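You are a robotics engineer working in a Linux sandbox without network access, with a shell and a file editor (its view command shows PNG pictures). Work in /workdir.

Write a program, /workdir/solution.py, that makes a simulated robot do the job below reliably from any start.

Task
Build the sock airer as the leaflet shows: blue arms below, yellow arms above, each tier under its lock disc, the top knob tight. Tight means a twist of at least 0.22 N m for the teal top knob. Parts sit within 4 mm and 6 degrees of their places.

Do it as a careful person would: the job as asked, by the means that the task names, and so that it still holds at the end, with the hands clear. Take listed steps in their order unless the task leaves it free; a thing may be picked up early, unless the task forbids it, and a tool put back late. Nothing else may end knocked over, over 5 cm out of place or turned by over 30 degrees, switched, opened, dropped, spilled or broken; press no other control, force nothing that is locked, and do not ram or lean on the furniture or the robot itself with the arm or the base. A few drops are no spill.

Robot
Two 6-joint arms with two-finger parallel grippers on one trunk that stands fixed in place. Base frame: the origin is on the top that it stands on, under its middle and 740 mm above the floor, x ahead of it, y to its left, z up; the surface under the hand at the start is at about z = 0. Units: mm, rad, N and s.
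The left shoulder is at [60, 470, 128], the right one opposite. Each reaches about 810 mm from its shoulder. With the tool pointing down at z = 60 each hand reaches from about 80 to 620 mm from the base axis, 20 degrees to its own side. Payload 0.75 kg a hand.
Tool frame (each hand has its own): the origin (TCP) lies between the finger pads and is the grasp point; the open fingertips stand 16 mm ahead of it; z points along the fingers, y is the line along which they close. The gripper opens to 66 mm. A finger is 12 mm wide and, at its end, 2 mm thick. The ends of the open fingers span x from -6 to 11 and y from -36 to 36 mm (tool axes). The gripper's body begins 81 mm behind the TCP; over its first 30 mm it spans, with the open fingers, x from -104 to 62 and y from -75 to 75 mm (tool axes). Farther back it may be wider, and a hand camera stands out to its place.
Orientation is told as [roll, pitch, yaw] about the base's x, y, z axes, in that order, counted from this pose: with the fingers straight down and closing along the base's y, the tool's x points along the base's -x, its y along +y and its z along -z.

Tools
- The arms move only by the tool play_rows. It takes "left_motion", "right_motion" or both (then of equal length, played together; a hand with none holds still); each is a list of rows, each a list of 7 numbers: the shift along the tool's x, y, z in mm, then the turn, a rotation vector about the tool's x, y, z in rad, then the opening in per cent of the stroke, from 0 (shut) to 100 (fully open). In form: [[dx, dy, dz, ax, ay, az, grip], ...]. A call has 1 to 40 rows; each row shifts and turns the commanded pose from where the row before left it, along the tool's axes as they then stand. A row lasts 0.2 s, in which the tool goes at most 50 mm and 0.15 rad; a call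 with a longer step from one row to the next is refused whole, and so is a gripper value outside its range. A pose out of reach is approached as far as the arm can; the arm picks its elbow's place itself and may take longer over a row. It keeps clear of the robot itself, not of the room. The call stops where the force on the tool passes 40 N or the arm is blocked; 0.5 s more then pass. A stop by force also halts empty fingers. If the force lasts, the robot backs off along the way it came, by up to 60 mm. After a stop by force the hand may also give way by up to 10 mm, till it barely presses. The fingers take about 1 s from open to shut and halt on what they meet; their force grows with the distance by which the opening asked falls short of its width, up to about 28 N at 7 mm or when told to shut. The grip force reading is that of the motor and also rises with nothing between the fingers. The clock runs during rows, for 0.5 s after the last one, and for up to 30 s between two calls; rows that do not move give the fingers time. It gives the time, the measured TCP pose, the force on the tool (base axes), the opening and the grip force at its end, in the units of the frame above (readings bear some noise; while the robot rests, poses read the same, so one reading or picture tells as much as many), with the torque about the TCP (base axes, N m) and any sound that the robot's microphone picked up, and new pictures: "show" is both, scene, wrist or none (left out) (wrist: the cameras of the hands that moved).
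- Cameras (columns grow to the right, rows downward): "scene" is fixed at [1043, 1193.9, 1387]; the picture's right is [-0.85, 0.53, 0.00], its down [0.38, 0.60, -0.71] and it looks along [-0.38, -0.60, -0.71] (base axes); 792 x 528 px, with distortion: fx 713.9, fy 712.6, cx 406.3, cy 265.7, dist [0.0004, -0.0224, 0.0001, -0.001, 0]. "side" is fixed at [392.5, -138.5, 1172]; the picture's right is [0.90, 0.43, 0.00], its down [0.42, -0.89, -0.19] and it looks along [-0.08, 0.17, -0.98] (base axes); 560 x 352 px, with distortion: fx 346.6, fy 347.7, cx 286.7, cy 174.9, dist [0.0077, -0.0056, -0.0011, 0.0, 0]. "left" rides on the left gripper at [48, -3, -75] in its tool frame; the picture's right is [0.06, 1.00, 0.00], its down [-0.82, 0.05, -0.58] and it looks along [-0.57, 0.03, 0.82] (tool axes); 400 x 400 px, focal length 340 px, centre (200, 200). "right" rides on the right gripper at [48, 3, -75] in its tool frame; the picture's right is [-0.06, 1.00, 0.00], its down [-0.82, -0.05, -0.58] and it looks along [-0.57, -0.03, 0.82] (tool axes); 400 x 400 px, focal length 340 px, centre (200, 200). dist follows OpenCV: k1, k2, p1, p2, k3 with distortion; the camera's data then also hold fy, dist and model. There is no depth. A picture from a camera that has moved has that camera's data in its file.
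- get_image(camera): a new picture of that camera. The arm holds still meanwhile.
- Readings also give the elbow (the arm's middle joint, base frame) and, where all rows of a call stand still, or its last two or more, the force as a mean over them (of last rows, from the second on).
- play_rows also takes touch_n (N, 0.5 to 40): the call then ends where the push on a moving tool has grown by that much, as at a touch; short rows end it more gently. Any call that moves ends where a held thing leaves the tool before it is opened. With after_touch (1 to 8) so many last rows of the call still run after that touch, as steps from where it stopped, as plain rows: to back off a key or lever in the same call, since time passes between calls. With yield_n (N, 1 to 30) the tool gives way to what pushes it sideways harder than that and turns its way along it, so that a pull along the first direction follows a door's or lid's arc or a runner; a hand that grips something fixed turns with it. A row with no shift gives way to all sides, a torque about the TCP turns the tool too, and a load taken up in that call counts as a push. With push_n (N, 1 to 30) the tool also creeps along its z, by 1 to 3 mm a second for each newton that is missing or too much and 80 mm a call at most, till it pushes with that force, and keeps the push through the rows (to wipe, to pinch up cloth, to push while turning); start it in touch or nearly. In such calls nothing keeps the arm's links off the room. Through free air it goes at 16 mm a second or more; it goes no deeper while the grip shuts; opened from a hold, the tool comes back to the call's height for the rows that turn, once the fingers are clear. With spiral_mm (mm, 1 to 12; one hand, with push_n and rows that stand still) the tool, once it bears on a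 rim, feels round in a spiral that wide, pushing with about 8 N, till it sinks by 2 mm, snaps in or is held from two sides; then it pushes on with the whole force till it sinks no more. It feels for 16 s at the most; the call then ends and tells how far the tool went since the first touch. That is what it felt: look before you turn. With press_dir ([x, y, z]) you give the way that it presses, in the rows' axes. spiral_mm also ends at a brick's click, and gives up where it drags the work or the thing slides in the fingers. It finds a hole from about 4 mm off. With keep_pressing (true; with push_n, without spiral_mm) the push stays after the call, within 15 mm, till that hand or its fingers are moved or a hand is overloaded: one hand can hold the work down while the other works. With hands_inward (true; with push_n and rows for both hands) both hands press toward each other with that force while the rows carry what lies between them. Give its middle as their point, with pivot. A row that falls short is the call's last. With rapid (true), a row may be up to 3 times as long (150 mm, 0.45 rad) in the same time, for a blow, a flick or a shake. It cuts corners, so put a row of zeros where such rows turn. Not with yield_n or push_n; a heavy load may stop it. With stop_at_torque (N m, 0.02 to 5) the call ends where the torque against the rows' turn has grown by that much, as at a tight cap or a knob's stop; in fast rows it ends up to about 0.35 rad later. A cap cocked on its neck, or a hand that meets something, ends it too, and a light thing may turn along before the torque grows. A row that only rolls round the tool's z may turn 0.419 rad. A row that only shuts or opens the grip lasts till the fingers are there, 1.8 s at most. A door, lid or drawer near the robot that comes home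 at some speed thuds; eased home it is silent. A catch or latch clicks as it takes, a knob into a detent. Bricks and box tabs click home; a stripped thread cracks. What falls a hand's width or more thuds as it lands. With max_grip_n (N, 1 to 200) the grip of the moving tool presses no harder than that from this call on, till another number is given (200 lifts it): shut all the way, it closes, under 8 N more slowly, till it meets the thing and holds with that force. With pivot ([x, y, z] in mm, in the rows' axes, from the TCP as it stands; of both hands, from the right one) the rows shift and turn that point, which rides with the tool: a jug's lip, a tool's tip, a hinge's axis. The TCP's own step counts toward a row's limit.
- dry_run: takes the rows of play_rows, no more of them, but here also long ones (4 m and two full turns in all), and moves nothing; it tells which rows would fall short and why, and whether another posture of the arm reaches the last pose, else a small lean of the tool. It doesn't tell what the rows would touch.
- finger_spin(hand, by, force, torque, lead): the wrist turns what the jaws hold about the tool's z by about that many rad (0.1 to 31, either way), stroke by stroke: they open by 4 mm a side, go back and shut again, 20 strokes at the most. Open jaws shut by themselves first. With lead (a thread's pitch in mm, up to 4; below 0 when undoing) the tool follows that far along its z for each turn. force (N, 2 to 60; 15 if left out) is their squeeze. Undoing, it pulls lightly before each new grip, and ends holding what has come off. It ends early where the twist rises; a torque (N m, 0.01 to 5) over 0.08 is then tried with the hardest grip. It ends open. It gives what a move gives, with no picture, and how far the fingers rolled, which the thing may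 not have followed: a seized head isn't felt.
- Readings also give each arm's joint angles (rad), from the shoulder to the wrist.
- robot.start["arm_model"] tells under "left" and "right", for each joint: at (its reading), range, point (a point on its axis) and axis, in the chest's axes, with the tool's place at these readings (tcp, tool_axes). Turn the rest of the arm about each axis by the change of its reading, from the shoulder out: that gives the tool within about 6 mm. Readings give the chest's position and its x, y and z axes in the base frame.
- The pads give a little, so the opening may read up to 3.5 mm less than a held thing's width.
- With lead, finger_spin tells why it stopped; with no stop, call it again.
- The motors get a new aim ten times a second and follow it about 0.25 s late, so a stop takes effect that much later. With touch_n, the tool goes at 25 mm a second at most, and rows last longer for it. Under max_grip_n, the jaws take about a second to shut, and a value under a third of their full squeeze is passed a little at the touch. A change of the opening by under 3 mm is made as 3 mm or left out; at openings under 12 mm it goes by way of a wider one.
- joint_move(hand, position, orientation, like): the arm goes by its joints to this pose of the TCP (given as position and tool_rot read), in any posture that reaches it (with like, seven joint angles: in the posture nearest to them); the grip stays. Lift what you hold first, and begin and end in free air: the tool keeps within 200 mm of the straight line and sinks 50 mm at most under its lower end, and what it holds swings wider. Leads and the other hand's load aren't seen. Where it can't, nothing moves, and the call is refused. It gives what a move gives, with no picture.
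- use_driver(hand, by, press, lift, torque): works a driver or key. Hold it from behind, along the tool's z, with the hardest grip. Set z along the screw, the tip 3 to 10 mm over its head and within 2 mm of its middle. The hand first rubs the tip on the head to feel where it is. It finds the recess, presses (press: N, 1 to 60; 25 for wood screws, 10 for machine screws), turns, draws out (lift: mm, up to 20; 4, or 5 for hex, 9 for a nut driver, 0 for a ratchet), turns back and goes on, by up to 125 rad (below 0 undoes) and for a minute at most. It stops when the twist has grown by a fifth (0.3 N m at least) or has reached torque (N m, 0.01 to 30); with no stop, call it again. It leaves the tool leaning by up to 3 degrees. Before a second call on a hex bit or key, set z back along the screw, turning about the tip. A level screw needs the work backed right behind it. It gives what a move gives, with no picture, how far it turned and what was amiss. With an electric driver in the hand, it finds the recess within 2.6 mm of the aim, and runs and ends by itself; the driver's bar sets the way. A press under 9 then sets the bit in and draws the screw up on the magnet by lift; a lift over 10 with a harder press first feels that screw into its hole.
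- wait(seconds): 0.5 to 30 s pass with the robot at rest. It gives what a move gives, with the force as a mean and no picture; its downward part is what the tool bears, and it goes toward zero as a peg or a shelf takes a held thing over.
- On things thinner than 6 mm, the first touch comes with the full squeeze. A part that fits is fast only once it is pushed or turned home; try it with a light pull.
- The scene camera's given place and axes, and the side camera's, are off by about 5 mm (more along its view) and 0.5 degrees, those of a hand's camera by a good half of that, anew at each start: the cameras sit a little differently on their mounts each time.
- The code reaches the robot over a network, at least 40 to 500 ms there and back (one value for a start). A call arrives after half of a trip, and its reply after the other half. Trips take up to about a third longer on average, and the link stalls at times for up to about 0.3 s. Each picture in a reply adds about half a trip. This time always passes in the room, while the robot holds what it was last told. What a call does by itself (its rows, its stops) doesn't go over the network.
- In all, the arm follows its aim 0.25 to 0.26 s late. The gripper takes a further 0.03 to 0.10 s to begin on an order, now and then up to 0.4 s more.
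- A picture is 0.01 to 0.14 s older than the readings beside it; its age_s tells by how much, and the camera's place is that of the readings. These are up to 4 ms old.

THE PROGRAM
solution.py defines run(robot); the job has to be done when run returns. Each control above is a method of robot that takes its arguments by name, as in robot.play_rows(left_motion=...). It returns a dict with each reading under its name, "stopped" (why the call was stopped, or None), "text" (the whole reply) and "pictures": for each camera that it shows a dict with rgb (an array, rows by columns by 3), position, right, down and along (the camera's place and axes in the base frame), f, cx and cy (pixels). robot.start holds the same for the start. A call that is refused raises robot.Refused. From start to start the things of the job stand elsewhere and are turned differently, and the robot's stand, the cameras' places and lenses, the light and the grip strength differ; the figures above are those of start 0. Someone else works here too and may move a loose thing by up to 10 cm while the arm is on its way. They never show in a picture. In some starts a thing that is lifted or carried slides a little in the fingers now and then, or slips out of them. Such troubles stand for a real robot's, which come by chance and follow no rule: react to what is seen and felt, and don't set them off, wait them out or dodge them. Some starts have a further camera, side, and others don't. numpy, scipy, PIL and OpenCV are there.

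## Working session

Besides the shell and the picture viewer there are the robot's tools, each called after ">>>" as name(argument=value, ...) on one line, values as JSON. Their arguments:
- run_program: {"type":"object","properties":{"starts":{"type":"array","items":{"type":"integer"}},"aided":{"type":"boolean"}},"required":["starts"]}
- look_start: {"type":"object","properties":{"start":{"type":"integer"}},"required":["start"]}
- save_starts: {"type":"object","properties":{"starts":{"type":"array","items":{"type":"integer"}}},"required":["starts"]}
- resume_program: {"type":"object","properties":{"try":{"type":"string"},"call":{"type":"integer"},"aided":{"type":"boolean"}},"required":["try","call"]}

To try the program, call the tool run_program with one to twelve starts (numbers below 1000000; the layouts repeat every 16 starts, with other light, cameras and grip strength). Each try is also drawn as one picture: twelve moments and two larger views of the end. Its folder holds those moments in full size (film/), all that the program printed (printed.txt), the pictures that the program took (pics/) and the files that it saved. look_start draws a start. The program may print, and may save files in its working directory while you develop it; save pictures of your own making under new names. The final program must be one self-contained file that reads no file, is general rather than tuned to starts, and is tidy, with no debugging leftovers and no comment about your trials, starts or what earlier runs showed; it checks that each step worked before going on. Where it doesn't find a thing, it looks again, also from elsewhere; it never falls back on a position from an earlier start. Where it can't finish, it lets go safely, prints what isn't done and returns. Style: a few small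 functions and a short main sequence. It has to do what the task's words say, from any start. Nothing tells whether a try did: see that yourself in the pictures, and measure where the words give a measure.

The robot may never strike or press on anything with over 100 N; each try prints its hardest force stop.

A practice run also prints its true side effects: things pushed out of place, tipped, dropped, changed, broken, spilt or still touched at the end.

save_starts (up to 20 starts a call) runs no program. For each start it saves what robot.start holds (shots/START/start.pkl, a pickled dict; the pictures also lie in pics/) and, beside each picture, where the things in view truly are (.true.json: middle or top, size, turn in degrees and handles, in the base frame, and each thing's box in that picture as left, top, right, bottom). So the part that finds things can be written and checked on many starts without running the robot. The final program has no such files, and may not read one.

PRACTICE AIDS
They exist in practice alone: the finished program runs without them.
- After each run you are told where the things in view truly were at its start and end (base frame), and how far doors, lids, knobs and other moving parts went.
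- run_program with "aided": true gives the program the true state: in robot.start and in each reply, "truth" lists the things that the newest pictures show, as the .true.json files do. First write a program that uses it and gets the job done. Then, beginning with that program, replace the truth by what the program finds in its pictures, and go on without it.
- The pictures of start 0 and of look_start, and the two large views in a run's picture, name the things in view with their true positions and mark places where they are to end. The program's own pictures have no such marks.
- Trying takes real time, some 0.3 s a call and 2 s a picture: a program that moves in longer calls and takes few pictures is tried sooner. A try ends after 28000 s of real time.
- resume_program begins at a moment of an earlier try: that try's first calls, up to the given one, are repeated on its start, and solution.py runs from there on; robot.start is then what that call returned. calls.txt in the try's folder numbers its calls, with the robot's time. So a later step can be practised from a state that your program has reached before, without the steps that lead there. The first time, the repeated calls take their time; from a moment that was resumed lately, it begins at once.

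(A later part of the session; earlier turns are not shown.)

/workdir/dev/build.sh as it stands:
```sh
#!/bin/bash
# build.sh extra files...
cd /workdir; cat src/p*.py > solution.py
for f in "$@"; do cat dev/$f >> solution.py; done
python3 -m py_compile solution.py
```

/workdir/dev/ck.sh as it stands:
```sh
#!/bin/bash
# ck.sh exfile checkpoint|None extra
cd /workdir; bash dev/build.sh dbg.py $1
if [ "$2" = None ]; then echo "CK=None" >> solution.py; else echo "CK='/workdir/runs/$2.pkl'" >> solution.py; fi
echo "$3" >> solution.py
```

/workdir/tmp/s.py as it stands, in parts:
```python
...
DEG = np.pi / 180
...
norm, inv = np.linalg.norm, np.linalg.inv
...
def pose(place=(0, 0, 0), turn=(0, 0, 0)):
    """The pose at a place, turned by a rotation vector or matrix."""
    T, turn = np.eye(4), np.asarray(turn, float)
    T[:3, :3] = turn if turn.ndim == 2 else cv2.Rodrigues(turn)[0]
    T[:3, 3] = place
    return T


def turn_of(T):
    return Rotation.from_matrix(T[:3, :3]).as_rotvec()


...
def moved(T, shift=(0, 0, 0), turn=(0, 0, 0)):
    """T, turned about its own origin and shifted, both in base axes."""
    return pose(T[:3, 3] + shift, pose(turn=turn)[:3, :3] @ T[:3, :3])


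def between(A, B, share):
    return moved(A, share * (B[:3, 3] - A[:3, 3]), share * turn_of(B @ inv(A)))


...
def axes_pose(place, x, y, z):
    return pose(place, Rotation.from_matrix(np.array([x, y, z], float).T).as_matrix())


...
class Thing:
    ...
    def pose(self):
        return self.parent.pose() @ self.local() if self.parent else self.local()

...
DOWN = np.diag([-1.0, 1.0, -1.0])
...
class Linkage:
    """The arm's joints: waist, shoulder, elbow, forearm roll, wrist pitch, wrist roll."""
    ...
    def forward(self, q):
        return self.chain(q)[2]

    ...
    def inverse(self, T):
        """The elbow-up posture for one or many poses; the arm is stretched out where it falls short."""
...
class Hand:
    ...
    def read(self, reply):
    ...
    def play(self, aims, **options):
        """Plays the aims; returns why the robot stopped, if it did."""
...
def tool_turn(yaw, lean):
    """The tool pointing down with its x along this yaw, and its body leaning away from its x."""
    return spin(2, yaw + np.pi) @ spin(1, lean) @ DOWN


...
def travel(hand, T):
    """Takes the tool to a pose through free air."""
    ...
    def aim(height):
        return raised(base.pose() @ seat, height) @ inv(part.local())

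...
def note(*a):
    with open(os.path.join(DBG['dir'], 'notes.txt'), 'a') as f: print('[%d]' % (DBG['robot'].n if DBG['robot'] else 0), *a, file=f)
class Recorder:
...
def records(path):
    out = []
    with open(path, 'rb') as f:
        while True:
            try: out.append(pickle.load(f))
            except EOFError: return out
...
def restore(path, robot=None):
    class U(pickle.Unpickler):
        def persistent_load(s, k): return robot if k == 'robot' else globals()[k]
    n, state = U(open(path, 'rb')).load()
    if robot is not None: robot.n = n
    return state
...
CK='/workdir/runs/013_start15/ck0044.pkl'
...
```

```bash
cd /workdir && cut -d' ' -f2- runs/015_start15/notes.txt | tr -s ' ' | sed 's/\[ /[/g; s/\. / /g; s/\.\]/]/g; s/ \]/]/g' | awk '/want/{print prev " |" $0; prev=""; next} {if(prev!="")print prev; prev=$0}' | cut -c1-230
```

```text
travel [0.3 -0.2 -1] [0.1 -0.1 -1] [0 0 -1] [0 0.1 -1.1] [-0.1 0.1 -1.1] [-0.1 0.2 -1.1] [0 0.1 0]
rows 1 k 0 [1.6 -1.8 -1.7] [2 -1.9 -1.8] [2 -1.8 -1.8] [-0 -0 -0.3] | want [-1 47 -95 -2 47 3] lag [0 -6 39 7 -16 -9] later [1 -7 42 4 -19 -5]
rows 1 k 1 [-0.8 -0.6 -1.2] [-0.8 -0.4 -1] [-0.8 -0.4 -1] [-0.2 -0 -0.2] | want [7 17 -37 -0 21 3] lag [-2 -1 28 2 -10 -0] later [-2 1 25 2 -8 -0]
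rows 1 k 2 [-1.3 1.4 -3.2] [-1.8 1.1 -2.8] [-1.9 1 -2.6] [-0.3 0.2 0.3] | want [7 -25 41 0 -19 1] lag [-2 45 -12 -3 11 -7] later [-2 41 -6 -3 8 -7]
rows 1 k 3 [2 -0.4 2.5] [1.8 -0.8 3.6] [1.9 -0.8 4] [0.4 -0.3 -0.4] | want [-4 -6 -1 -2 -0 0] lag [2 27 19 2 -6 -3] later [2 27 14 1 -1 -2]
rows 1 k 4 [-1.7 1.4 -2.1] [-1.9 1 -2.6] [-1.9 1 -2.4] [-0.3 -0 0.1] | want [3 -41 107 5 -57 -8] lag [-0 40 -8 -7 7 8] later [0 37 -1 -7 4 8]
rows 1 k 5 [1 -0.1 0.4] [1.1 -0.1 0.8] [0.9 -0 1.2] [0 -0.1 0.2] | want [-6 -4 0 3 -0 -3] lag [2 36 -0 -4 10 -0] later [3 35 -0 -5 9 1]
rows 1 k 6 [0.5 -0.4 -0.5] [-0.3 -0.6 1.2] [-0.3 -0.6 1.6] [-0 -0.1 0.3] | want [3 -3 -6 -0 9 8] lag [-5 35 13 4 1 -10] later [-4 31 13 5 0 -11]
rows 1 k 7 [-0.1 -0.1 -1.7] [-0.1 0.1 -1.6] [-0.2 0.2 -1.5] [-0.2 -0.1 -0.2] | want [1 11 -17 -1 6 7] lag [-3 3 23 1 -8 -1] later [-3 5 19 1 -6 -1]
rows 4 k 0 [-0.3 0.7 -1.9] [-0.4 0.5 -1.8] [-0.5 0.4 -1.7] [-0.3 -0.1 -0.1] | want [21 -94 160 -3 -69 12] lag [-2 38 -6 -4 8 -2] later [-2 37 -5 -3 8 -3]
rows 4 k 1 [-0.8 -0.5 -2.4] [-0.8 -0.5 -1.9] [-0.9 -0.4 -1.4] [-0.1 0.1 0.2] | want [-1 -4 1 3 -2 -2] lag [1 31 17 0 -5 -2] later [1 30 15 1 -4 -3]
rows 4 k 2 [0.5 -1 -0.5] [0.5 -0.9 -0.4] [0.6 -0.8 -0.3] [0.2 -0.1 0.2] | want [-76 79 -129 23 54 -67] lag [3 -4 33 -3 -15 -1] later [3 -3 30 -3 -14 -1]
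rows 4 k 3 [0 -0.8 -1.4] [0 -0.7 -1.3] [0 -0.6 -1.3] [-0.2 0 -0.1] | want [-2 16 -31 -0 19 3] lag [1 4 19 -4 -2 2] later [0 4 20 -2 -4 2]
rows 4 k 4 [-0.6 -1 -2.3] [-0.8 -1 -2.3] [-0.9 -1.1 -2.1] [-0.5 -0.2 -0.2] | want [43 -55 76 -12 -28 38] lag [-1 32 5 -3 5 1] later [-0 31 6 -3 5 -0]
rows 4 k 5 [0.4 -0.4 -2.3] [0.5 -0.8 -2.2] [0.5 -0.9 -2.1] [-0.2 0.1 0.2] | want [-5 -7 8 9 -8 -8] lag [2 32 7 -1 -0 1] later [3 30 8 -3 -0 1]
rows 4 k 6 [0.1 -1.1 -1.4] [0.1 -1 -1.4] [0.1 -0.9 -1.3] [-0.2 0 -0.1] | want [-1 39 -67 -1 24 4] lag [-0 1 26 -1 -7 -4] later [-0 2 24 -1 -6 -4]
rows 4 k 7 [0.8 0.6 0.1] [0.7 0.5 0.2] [0.7 0.5 0.2] [0.1 -0.3 -0] | want [0 2 -5 1 -0 -3] lag [1 19 14 -5 -3 -0] later [1 19 15 -5 -3 -0]
rows 8 k 0 [-1.5 -0.4 -1.3] [-1.4 -0.3 -1.2] [-1.4 -0.3 -1.1] [-0.4 0.1 0.3] | want [-3 96 -177 5 84 5] lag [2 8 13 0 4 -2] later [2 9 10 0 5 -2]
rows 8 k 1 [0.1 -1.5 2.6] [0 -1.5 2.6] [0 -1.5 2.5] [0 -0.2 0.2] | want [0 -2 3 -1 -9 5] lag [0 12 11 -3 1 -1] later [-0 13 9 -2 3 -4]
rows 8 k 2 [-0.5 -0.7 -3.1] [-0.6 -0.8 -2.9] [-0.6 -0.8 -2.7] [-0.2 -0.1 0.1] | want [-15 -77 122 7 -43 -15] lag [1 28 17 -2 -6 -2] later [1 27 16 -2 -5 -2]
rows 8 k 3 [-0.6 -1.5 -0.5] [-0.5 -1.4 0.4] [-0.5 -1.4 0.6] [-0.2 -0.1 0.1] | want [-2 -3 -2 2 2 0] lag [1 12 19 -2 -2 -2] later [1 15 11 -2 3 -1]
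rows 8 k 4 [-0.7 0.8 -0.4] [-0.5 1.1 -0.9] [-0.5 1.2 -0.8] [-0.1 -0.1 -0] | want [19 39 -14 -4 -31 18] lag [-2 8 10 -3 7 -4] later [-2 10 8 -3 7 -4]
rows 8 k 5 [-0 -1 -4.4] [-0 -0.7 -2.7] [0 -0.7 -2.4] [-0.4 -0 -0] | want [0 -7 12 2 -6 0] lag [1 20 18 -3 -1 1] later [1 19 13 -2 0 1]
rows 8 k 6 [0.3 0.4 -0.9] [0.3 0.4 -1] [0.3 0.5 -1.1] [0 -0.2 -0.1] | want [-4 17 -20 4 -3 -5] lag [1 5 19 -3 -4 1] later [1 5 19 -3 -5 1]
rows 8 k 7 [-0.8 -1.9 2.1] [-0.8 -1.8 2.3] [-0.8 -1.7 2.4] [0 -0.2 -0] | want [-1 7 -15 3 9 -1] lag [2 8 18 -3 -2 2] later [2 10 15 -4 0 2]
travel [0.6 -0.7 0.6] [0.5 -0.9 0.6] [0.5 -1 0.7] [0.5 -1.1 0.7] [0.5 -1.2 0.8] [0.4 -1.1 0.9] [-0.1 -0.3 0]
rows 1 k 0 [-2.5 1.6 0.3] [-2.5 1.8 0.5] [-2.4 1.9 0.6] [0.1 -0.3 0.2] | want [20 7 -14 6 10 19] lag [4 1 19 -9 -8 1] later [4 2 17 -9 -7 1]
rows 1 k 1 [-0.9 0 -0.5] [-0.9 -0.1 -0.8] [-1 0.1 -1.1] [0.1 -0 0.2] | want [-11 4 1 4 -2 -10] lag [6 2 4 -5 -1 4] later [6 3 5 -4 -2 3]
rows 1 k 2 [0.8 -3.7 0.7] [0.7 -4.2 0.9] [0.6 -4.2 1] [-0.6 -0.1 0.2] | want [-22 -20 6 -1 16 -18] lag [0 25 3 -1 3 -0] later [1 24 4 -3 4 1]
rows 1 k 3 [-0.5 -0.6 0.4] [-0.8 -0.5 -0] [-1.1 -0.4 -0.4] [0 0.2 -0.4] | want [0 2 5 8 -15 2] lag [-1 1 2 -3 4 0] later [0 2 3 -2 3 1]
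rows 1 k 4 [-0.4 -1.9 0.3] [0.1 -1.3 -0.2] [0.2 -1.1 -0.2] [0.2 -0.3 0.2] | want [-0 54 -49 -3 -7 -7] lag [-1 -5 29 4 -5 3] later [-1 -3 27 3 -7 2]
rows 1 k 5 [-2.7 0.4 0.1] [-3.1 0.8 0] [-3.1 0.9 0] [0.1 -0 0.1] | want [2 8 -14 2 14 5] lag [1 -1 23 -6 -8 -2] later [2 -1 23 -4 -9 -2]
rows 1 k 6 [-0.1 -2.5 -0.3] [-0.6 -3.6 -0.5] [-0.7 -3.7 -0.4] [-0.4 -0 0.2] | want [-11 -9 1 -1 11 -9] lag [4 27 4 -0 -1 4] later [3 23 11 -0 -4 3]
rows 1 k 7 [-0.5 0.6 0.4] [-0.3 1 0.3] [-0.2 1 0.2] [0.1 -0.2 0.1] | want [4 12 -11 5 -7 5] lag [-2 4 14 -7 5 -8] later [-2 4 15 -7 2 -5]
rows 4 k 0 [-0.7 -0.7 0.1] [-0.8 -0.7 0.2] [-0.9 -0.8 0.3] [0 -0.1 0] | want [8 -16 52 2 -33 10] lag [-4 26 4 -1 2 -5] later [-3 25 4 -1 2 -5]
rows 4 k 1 [1.1 -0 1.6] [1.2 0.3 1.7] [1.3 0.3 1.9] [0.3 -0.1 0.1] | want [-3 2 -6 1 4 -3] lag [-2 16 12 1 -2 -5] later [-3 15 12 1 -3 -5]
rows 4 k 2 [-1 0.1 -1.9] [-0.9 0.2 -1.5] [-1.1 0.1 -0.9] [-0.1 -0 0.3] | want [11 -0 -62 -1 67 14] lag [-2 19 20 -2 -8 -7] later [-2 17 19 -1 -6 -7]
rows 4 k 3 [-0.9 -0.5 -1.7] [-0.8 -0.5 -1.6] [-0.8 -0.6 -1.5] [-0.1 -0 -0] | want [-5 -1 4 1 -5 -1] lag [6 16 6 -1 -1 2] later [6 16 6 -1 -0 2]
rows 4 k 4 [-0.1 -0.1 -2.1] [0 -0.1 -2.2] [0.1 -0.1 -2.3] [0 -0.1 -0] | want [-35 26 1 1 -29 -35] lag [5 5 13 -1 -3 7] later [5 5 13 -2 -5 7]
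rows 4 k 5 [0.5 0.2 0.6] [0.6 0.3 0.8] [0.6 0.4 1] [0 -0.2 0.1] | want [-1 -3 -8 2 12 -2] lag [0 17 14 -2 -4 -2] later [0 17 13 -2 -3 -2]
rows 4 k 6 [-1.2 0.4 0.1] [-1.7 0.5 0.3] [-1.7 0.4 0.5] [0.2 -0.2 -0.1] | want [27 -22 41 2 -17 29] lag [-1 26 4 -1 -1 -2] later [-1 25 5 -0 -1 -1]
rows 4 k 7 [0.3 -1 1.3] [0.4 -1 1.6] [0.5 -0.9 1.8] [-0.1 0.1 -0] | want [-7 2 -5 0 7 -8] lag [3 15 15 0 1 4] later [2 15 13 0 3 4]
rows 8 k 0 [-0.7 -1.3 -2.3] [-0.7 -1.4 -2.3] [-0.7 -1.5 -2.3] [-0 0.1 0.4] | want [-34 9 44 -1 -54 -34] lag [3 15 9 2 -4 -5] later [3 15 10 1 -4 -3]
rows 8 k 1 [0.4 1.4 0.2] [0.6 1.5 0.4] [0.7 1.7 0.7] [0.2 -0.2 -0.2] | want [4 12 -23 -1 9 12] lag [1 19 12 -0 -1 5] later [1 19 11 0 -2 4]
rows 8 k 2 [-0.8 0.7 0.4] [-0.7 0.9 0.8] [-0.6 1.2 1.2] [0.2 -0.3 -0.2] | want [60 -22 -14 0 41 57] lag [-1 27 18 -2 -8 2] later [-1 28 15 -2 -7 2]
rows 8 k 3 [-1.9 -0.8 -1.4] [-1.8 -0.7 -1.2] [-1.7 -0.6 -1] [-0.1 0.2 0.2] | want [-3 -1 3 2 3 -8] lag [2 17 13 2 1 -3] later [2 16 13 2 -1 -3]
rows 8 k 4 [1.3 -1.2 -0.3] [1.4 -1.2 -0] [1.5 -1.1 0.2] [-0.1 -0 0.1] | want [-19 5 -27 -2 18 -14] lag [1 18 15 -0 -2 -6] later [1 17 15 -2 -2 -5]
rows 8 k 5 [-1.3 -0.7 -2.3] [-1.2 -0.6 -2] [-1.2 -0.5 -1.8] [-0 0 -0] | want [5 -2 8 2 -7 7] lag [2 15 18 0 -8 2] later [2 15 16 0 -7 2]
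rows 8 k 6 [-0.4 -1.5 -1] [0.3 -1.3 -0.8] [0.3 -1.4 -0.9] [0.1 -0.1 0.3] | want [-24 -13 35 -0 -22 -25] lag [4 13 8 -2 -2 3] later [2 13 7 -0 -3 -1]
rows 8 k 7 [-0.1 0.3 0.5] [-0.1 0.3 0.5] [-0.1 0.3 0.5] [-0.1 0 0] | want [-1 6 -13 0 9 3] lag [1 18 4 -0 4 0] later [1 18 4 -0 4 0]
```

```bash
cd /workdir && cat > dev/ex11.py <<'E'
def run(robot):
    robot=Recorder(robot); B,hands,parts=restore(CK,robot); h=hands[1]
    rng=np.random.default_rng(1)
    def lag(): return ((h.motors-h.links.inverse(h.aim))*1e3).round(0)
    def cart(): return (h.links.forward(h.motors)[:3,3]-h.aim[:3,3]).round(1)
    def CC(p): return axes_pose(p['position'],p['right'],p['down'],p['along'])
    M=h.camera.base
    for P,lean in (((180,70,240),20),((300,-120,120),0)):
        T0=pose(P,tool_turn(np.pi/2,lean*DEG)); travel(h,T0); A0=h.aim.copy()
        for mode in ('still','dither','slow'):
            for k in range(5):
                h.play([moved(A0,rng.normal(size=3)*12)]); 
                if mode=='slow':
                    S=h.aim; h.play([between(S,A0,s) for s in np.sin(np.linspace(0,np.pi/2,13)[1:])])
                else: h.play([A0])
                out=[lag(),cart()]
                if mode=='still':
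                    for _ in range(2): h.play([A0]*8); out+=[lag(),cart()]
                if mode=='dither':
                    q=h.links.inverse(A0); amp=np.array([7,24,22,7,11,8])/1000
                    h.play(h.links.forward([q+amp*a*(-1)**i for i,a in enumerate(np.linspace(2,0,14))])); out+=[lag(),cart()]
                note(mode,*out)
                if k<2 and mode=='still' and lean:
                    a=h.links.forward(h.motors); c=[CC(robot.get_image(camera='right')['pictures']['right'])@inv(M) for _ in range(2)]
                    h.read(robot.wait(seconds=0.5)); note('   camera',c[0][:3,3]-a[:3,3],c[1][:3,3]-a[:3,3],h.links.forward(h.motors)[:3,3]-a[:3,3])
E
bash dev/ck.sh ex11.py 013_start15/ck0044
```

```text
(no output)
```

>>> resume_program(try="013_start15", call=44)

```text
start 15: the program ran to its end; ended at 383 s after 99 calls; force stops 0; side effects: none; picture: runs/016_start15/film.png
truly, at the start (base frame, mm): airer foot middle [184.0, 75.0, 31.0], turned 93.0 degrees; teal drip dish middle [62.0, -250.0, 15.0], turned 86.0 degrees; long airer pole middle [-2.0, 226.0, 111.0], turned 97.0 degrees; white hub middle [309.0, -110.0, 12.0], turned -90.0 degrees; long blue arm middle [453.0, -289.0, 33.0], turned 90.0 degrees; long blue arm middle [409.0, -290.0, 33.0], turned 90.0 degrees; long blue arm middle [365.0, -290.0, 33.0], turned 90.0 degrees; long blue arm middle [321.0, -290.0, 33.0], turned 90.0 degrees; long blue arm middle [277.0, -290.0, 33.0], turned 90.0 degrees; long blue arm middle [233.0, -291.0, 33.0], turned 90.0 degrees; grey lock disc middle [409.0, 196.0, 5.0], turned -140.0 degrees; short airer pole middle [-10.0, 295.0, 88.0], turned 97.0 degrees; white hub middle [356.0, 82.0, 12.0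], turned -85.0 degrees; short yellow arm middle [453.0, 358.0, 33.0], turned 87.0 degrees; short yellow arm middle [409.0, 360.0, 33.0], turned 87.0 degrees; short yellow arm middle [365.0, 362.0, 33.0], turned 87.0 degrees
truly, at the end (base frame, mm): airer foot middle [184.0, 75.0, 31.0], turned 93.0 degrees; teal drip dish middle [62.0, -250.0, 15.0], turned 86.0 degrees; long airer pole middle [-2.0, 226.0, 111.0], turned 97.0 degrees; white hub middle [309.0, -110.0, 12.0], turned -90.0 degrees; long blue arm middle [453.0, -289.0, 33.0], turned 90.0 degrees; long blue arm middle [409.0, -290.0, 33.0], turned 90.0 degrees; long blue arm middle [365.0, -290.0, 33.0], turned 90.0 degrees; long blue arm middle [321.0, -290.0, 33.0], turned 90.0 degrees; long blue arm middle [277.0, -290.0, 33.0], turned 90.0 degrees; long blue arm middle [233.0, -291.0, 33.0], turned 90.0 degrees; grey lock disc middle [409.0, 196.0, 5.0], turned -140.0 degrees; short airer pole middle [-10.0, 295.0, 88.0], turned 97.0 degrees; white hub middle [356.0, 82.0, 12.0], turned -85.0 degrees; short yellow arm middle [453.0, 358.0, 33.0], turned 87.0 degrees; short yellow arm middle [409.0, 360.0, 33.0], turned 87.0 degrees; short yellow arm middle [365.0, 362.0, 33.0], turned 87.0 degrees
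```

```bash
cd /workdir && cut -d' ' -f2- runs/016_start15/notes.txt | tr -s ' ' | sed 's/\[ /[/g; s/\. / /g; s/\.\]/]/g; s/ \]/]/g' | cut -c1-230
```

```text
still [-4 34 1 1 7 -10] [2.3 1.8 -20.6] [-3 32 7 1 4 -9] [2.1 1.5 -21] [-3 29 11 2 0 -9] [2 1.4 -20.7]
 camera [0.09 -0.65 -0.09] [0.09 -0.65 -0.09] [-0.1 -0.1 0.3]
still [-2 42 -11 -5 11 -0] [2.8 3.2 -20.7] [-2 40 -8 -3 11 -1] [2.5 2.8 -20.5] [-2 38 -5 -2 9 -1] [2.3 2.6 -20.2]
 camera [-0.04 -0.7 -0.38] [-0.04 -0.8 -0.38] [-0 -0.1 0.2]
still [3 42 -5 -4 6 1] [-0.3 4 -22.9] [3 37 3 -4 1 1] [-0.3 3.5 -22.6] [3 36 4 -5 2 2] [-0.3 3.2 -22.2]
still [-2 37 -2 -3 7 -2] [2.5 2.4 -20.9] [0 35 2 -3 6 -2] [1.2 2.3 -20.8] [0 34 1 -3 6 -2] [1.1 2.1 -20.4]
still [3 5 21 -4 -3 3] [-1.2 -1 -10] [3 6 16 -5 -0 3] [-1.2 -0.8 -9.5] [3 5 19 -4 -3 3] [-1.2 -0.7 -9.4]
dither [-1 17 8 1 0 -3] [0.4 0.9 -12.7] [4 24 9 -3 4 2] [-1.3 1.1 -17.1]
dither [7 8 23 -9 -8 5] [-2.3 0.1 -12.3] [5 15 10 -4 4 2] [-2 0.1 -12.5]
dither [5 43 -19 -5 18 3] [-0.9 3.8 -19] [7 18 12 -6 -0 8] [-2.6 1.3 -14.5]
dither [4 -11 51 -8 -19 4] [-1.7 -3.3 -11.2] [5 29 -16 -5 9 3] [-1 3.6 -11.3]
dither [5 30 -9 -4 6 3] [-1.5 3.6 -14.5] [3 27 -5 -5 6 1] [-0.3 2.6 -13.7]
slow [0 11 11 -2 -2 -2] [0.3 0.2 -10.1]
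slow [-0 34 6 -3 -0 -2] [1.3 2.8 -21.7]
slow [2 7 12 -2 -1 -1] [-1.1 -0.1 -8.5]
slow [0 3 18 -2 -2 -2] [-0.1 -1.3 -8.3]
slow [0 6 15 -2 -2 -2] [0.1 -0.6 -9.1]
still [5 31 8 -2 -2 8] [-2.5 -0.6 -15.8] [5 29 9 -3 -4 9] [-2.5 -0.6 -15.4] [5 29 7 -3 -2 8] [-2.3 -0.4 -14.8]
still [4 33 -9 -2 9 7] [-1 1.3 -11.8] [5 29 -5 -3 8 8] [-1.5 0.6 -11.6] [5 29 -4 -3 8 8] [-1.6 0.4 -11.4]
still [6 28 1 -4 1 10] [-2.1 0.7 -12.5] [6 27 1 -4 2 9] [-2.1 0.6 -12.1] [6 26 0 -3 3 9] [-2.1 0.5 -11.6]
still [7 8 1 -3 5 7] [-2.7 0.1 -4.1] [6 8 4 -3 3 7] [-2.8 -0.1 -4.6] [7 8 6 -4 3 8] [-3.1 -0.4 -5.3]
still [4 1 16 -4 -1 6] [-3 -2.8 -5] [5 3 12 -4 1 6] [-2.8 -2.1 -4.7] [5 3 10 -4 1 6] [-2.7 -1.9 -4.6]
dither [5 24 9 -4 -2 10] [-2.5 -0.7 -12.8] [4 11 9 -1 -0 6] [-2.5 -1.4 -7.4]
dither [6 11 16 -1 -7 5] [-3.5 -1.2 -9.4] [3 11 7 -1 2 7] [-2.1 -1.4 -7]
dither [8 30 4 -2 -4 13] [-3 1.3 -14.6] [3 10 5 -4 8 4] [-2.2 -2 -5.9]
dither [8 33 -10 -3 9 8] [-1.9 2.2 -11.7] [7 14 3 -4 2 11] [-2.4 0.3 -6.8]
dither [4 16 1 -3 4 6] [-1.5 -0.3 -7.2] [4 17 -2 -3 6 5] [-1.1 0 -6.9]
slow [1 28 11 -5 1 4] [-1.3 -3.4 -15.6]
slow [2 4 6 -5 10 5] [-1.9 -3.1 -3.4]
slow [1 2 9 -5 4 5] [-1.6 -3 -3.8]
slow [2 32 -8 -6 6 5] [0.8 0.4 -11.6]
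slow [8 27 -5 -5 10 9] [-2.4 0.9 -10.4]
```

```bash
cd /workdir && cat > tmp/a2.py <<'E'
exec(open('/workdir/dev/lib.py').read())
st=records('runs/013_start15/rec.pkl')[0][2]
def TT(p,s): return pose(p[s+'_position'], Rotation.from_euler('xyz', p[s+'_tool_rot']).as_matrix() @ DOWN)
def CC(p): return axes_pose(p['position'],p['right'],p['down'],p['along'])
M={s:inv(TT(st,s))@CC(st['pictures'][s]) for s in ('left','right')}; lk={s:Linkage(st,s) for s in M}
E=[]
for run in ('013_start15','014_start15'):
    L=records(f'runs/{run}/rec.pkl')
    for i in range(2,len(L)):
        n,k,r=L[i]
        if n=='get_image' and k['camera']=='right':
            s='right'; p=L[i-1][2]; A=TT(p,s); C=CC(r['pictures'][s])@inv(M[s]); F=lk[s].forward(np.array(p[s+'_joint angles'])[[0,1,3,4,5,6]])
            d=lambda a,b: np.r_[a[:3,3]-b[:3,3],turn_of(a@inv(b))*1e3]
            E.append(np.r_[d(A,F),d(C,F),d(C,A),p['chest position']-np.array([0,0,128])])
E=np.array(E); np.set_printoptions(precision=1)
print('read-fk',E[:,:6].std(0),'cam-fk',E[:,6:12].std(0),'cam-read',E[:,12:18].std(0),E[:,12:18].mean(0),E[:,18:].std(0))
print(E[-22:,12:18])
E
python3 tmp/a2.py
```

```text
read-fk [0.3 0.2 0.3 1.3 1.  0.8] cam-fk [0.6 0.5 0.4 1.1 1.3 0.9] cam-read [0.5 0.4 0.3 1.3 1.3 0.8] [-0.5 -0.4 -0.2 -0.3 -0.4 -0.4] [0. 0. 0.]
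[[ 0.1 -0.6  0.   0.9  0.5  0.1]
 [-1.  -0.8 -0.3  0.4 -2.7  0.1]
 [-0.9 -1.1 -0.2  1.3 -2.1  0.4]
 [-0.9 -1.1  0.1  0.3 -1.5  0.6]
 [ 0.  -0.5 -0.3  0.4  1.  -0.4]
 [-0.5 -0.9 -0.9 -0.8  2.  -0.6]
 [-0.1 -0.9 -0.3  1.6  0.3 -1.3]
 [-0.1 -0.4 -0.2  1.3  0.6 -0.9]
 [-1.   0.1  0.1 -1.3 -1.7 -0.3]
 [-1.   0.3 -0.4 -1.6 -0.1 -0.6]
 [-0.9  0.1  0.2 -1.3 -1.1 -0.1]
 [-1.   0.1  0.  -0.7 -2.  -1.3]
 [-0.8 -0.1 -0.  -3.5 -0.9 -0.7]
 [-0.9  0.2 -0.  -0.6 -0.2  0.5]
 [-1.   0.  -0.1 -1.7 -1.7 -1.7]
 [-0.1 -0.6  0.   0.2 -0.1 -0.4]
 [ 0.1 -0.8 -0.9  1.5 -0.2 -1.9]
 [ 0.  -0.8 -0.   0.7  1.3  1.4]
 [ 0.1 -0.2 -0.4 -1.   0.7  0.4]
 [-0.1  0.  -0.2 -0.2  2.   0.6]
 [-0.1 -0.3 -0.5 -0.8  0.8  0.9]
 [-0.1 -0.1 -0.2 -0.3  0.9 -0.8]]
```

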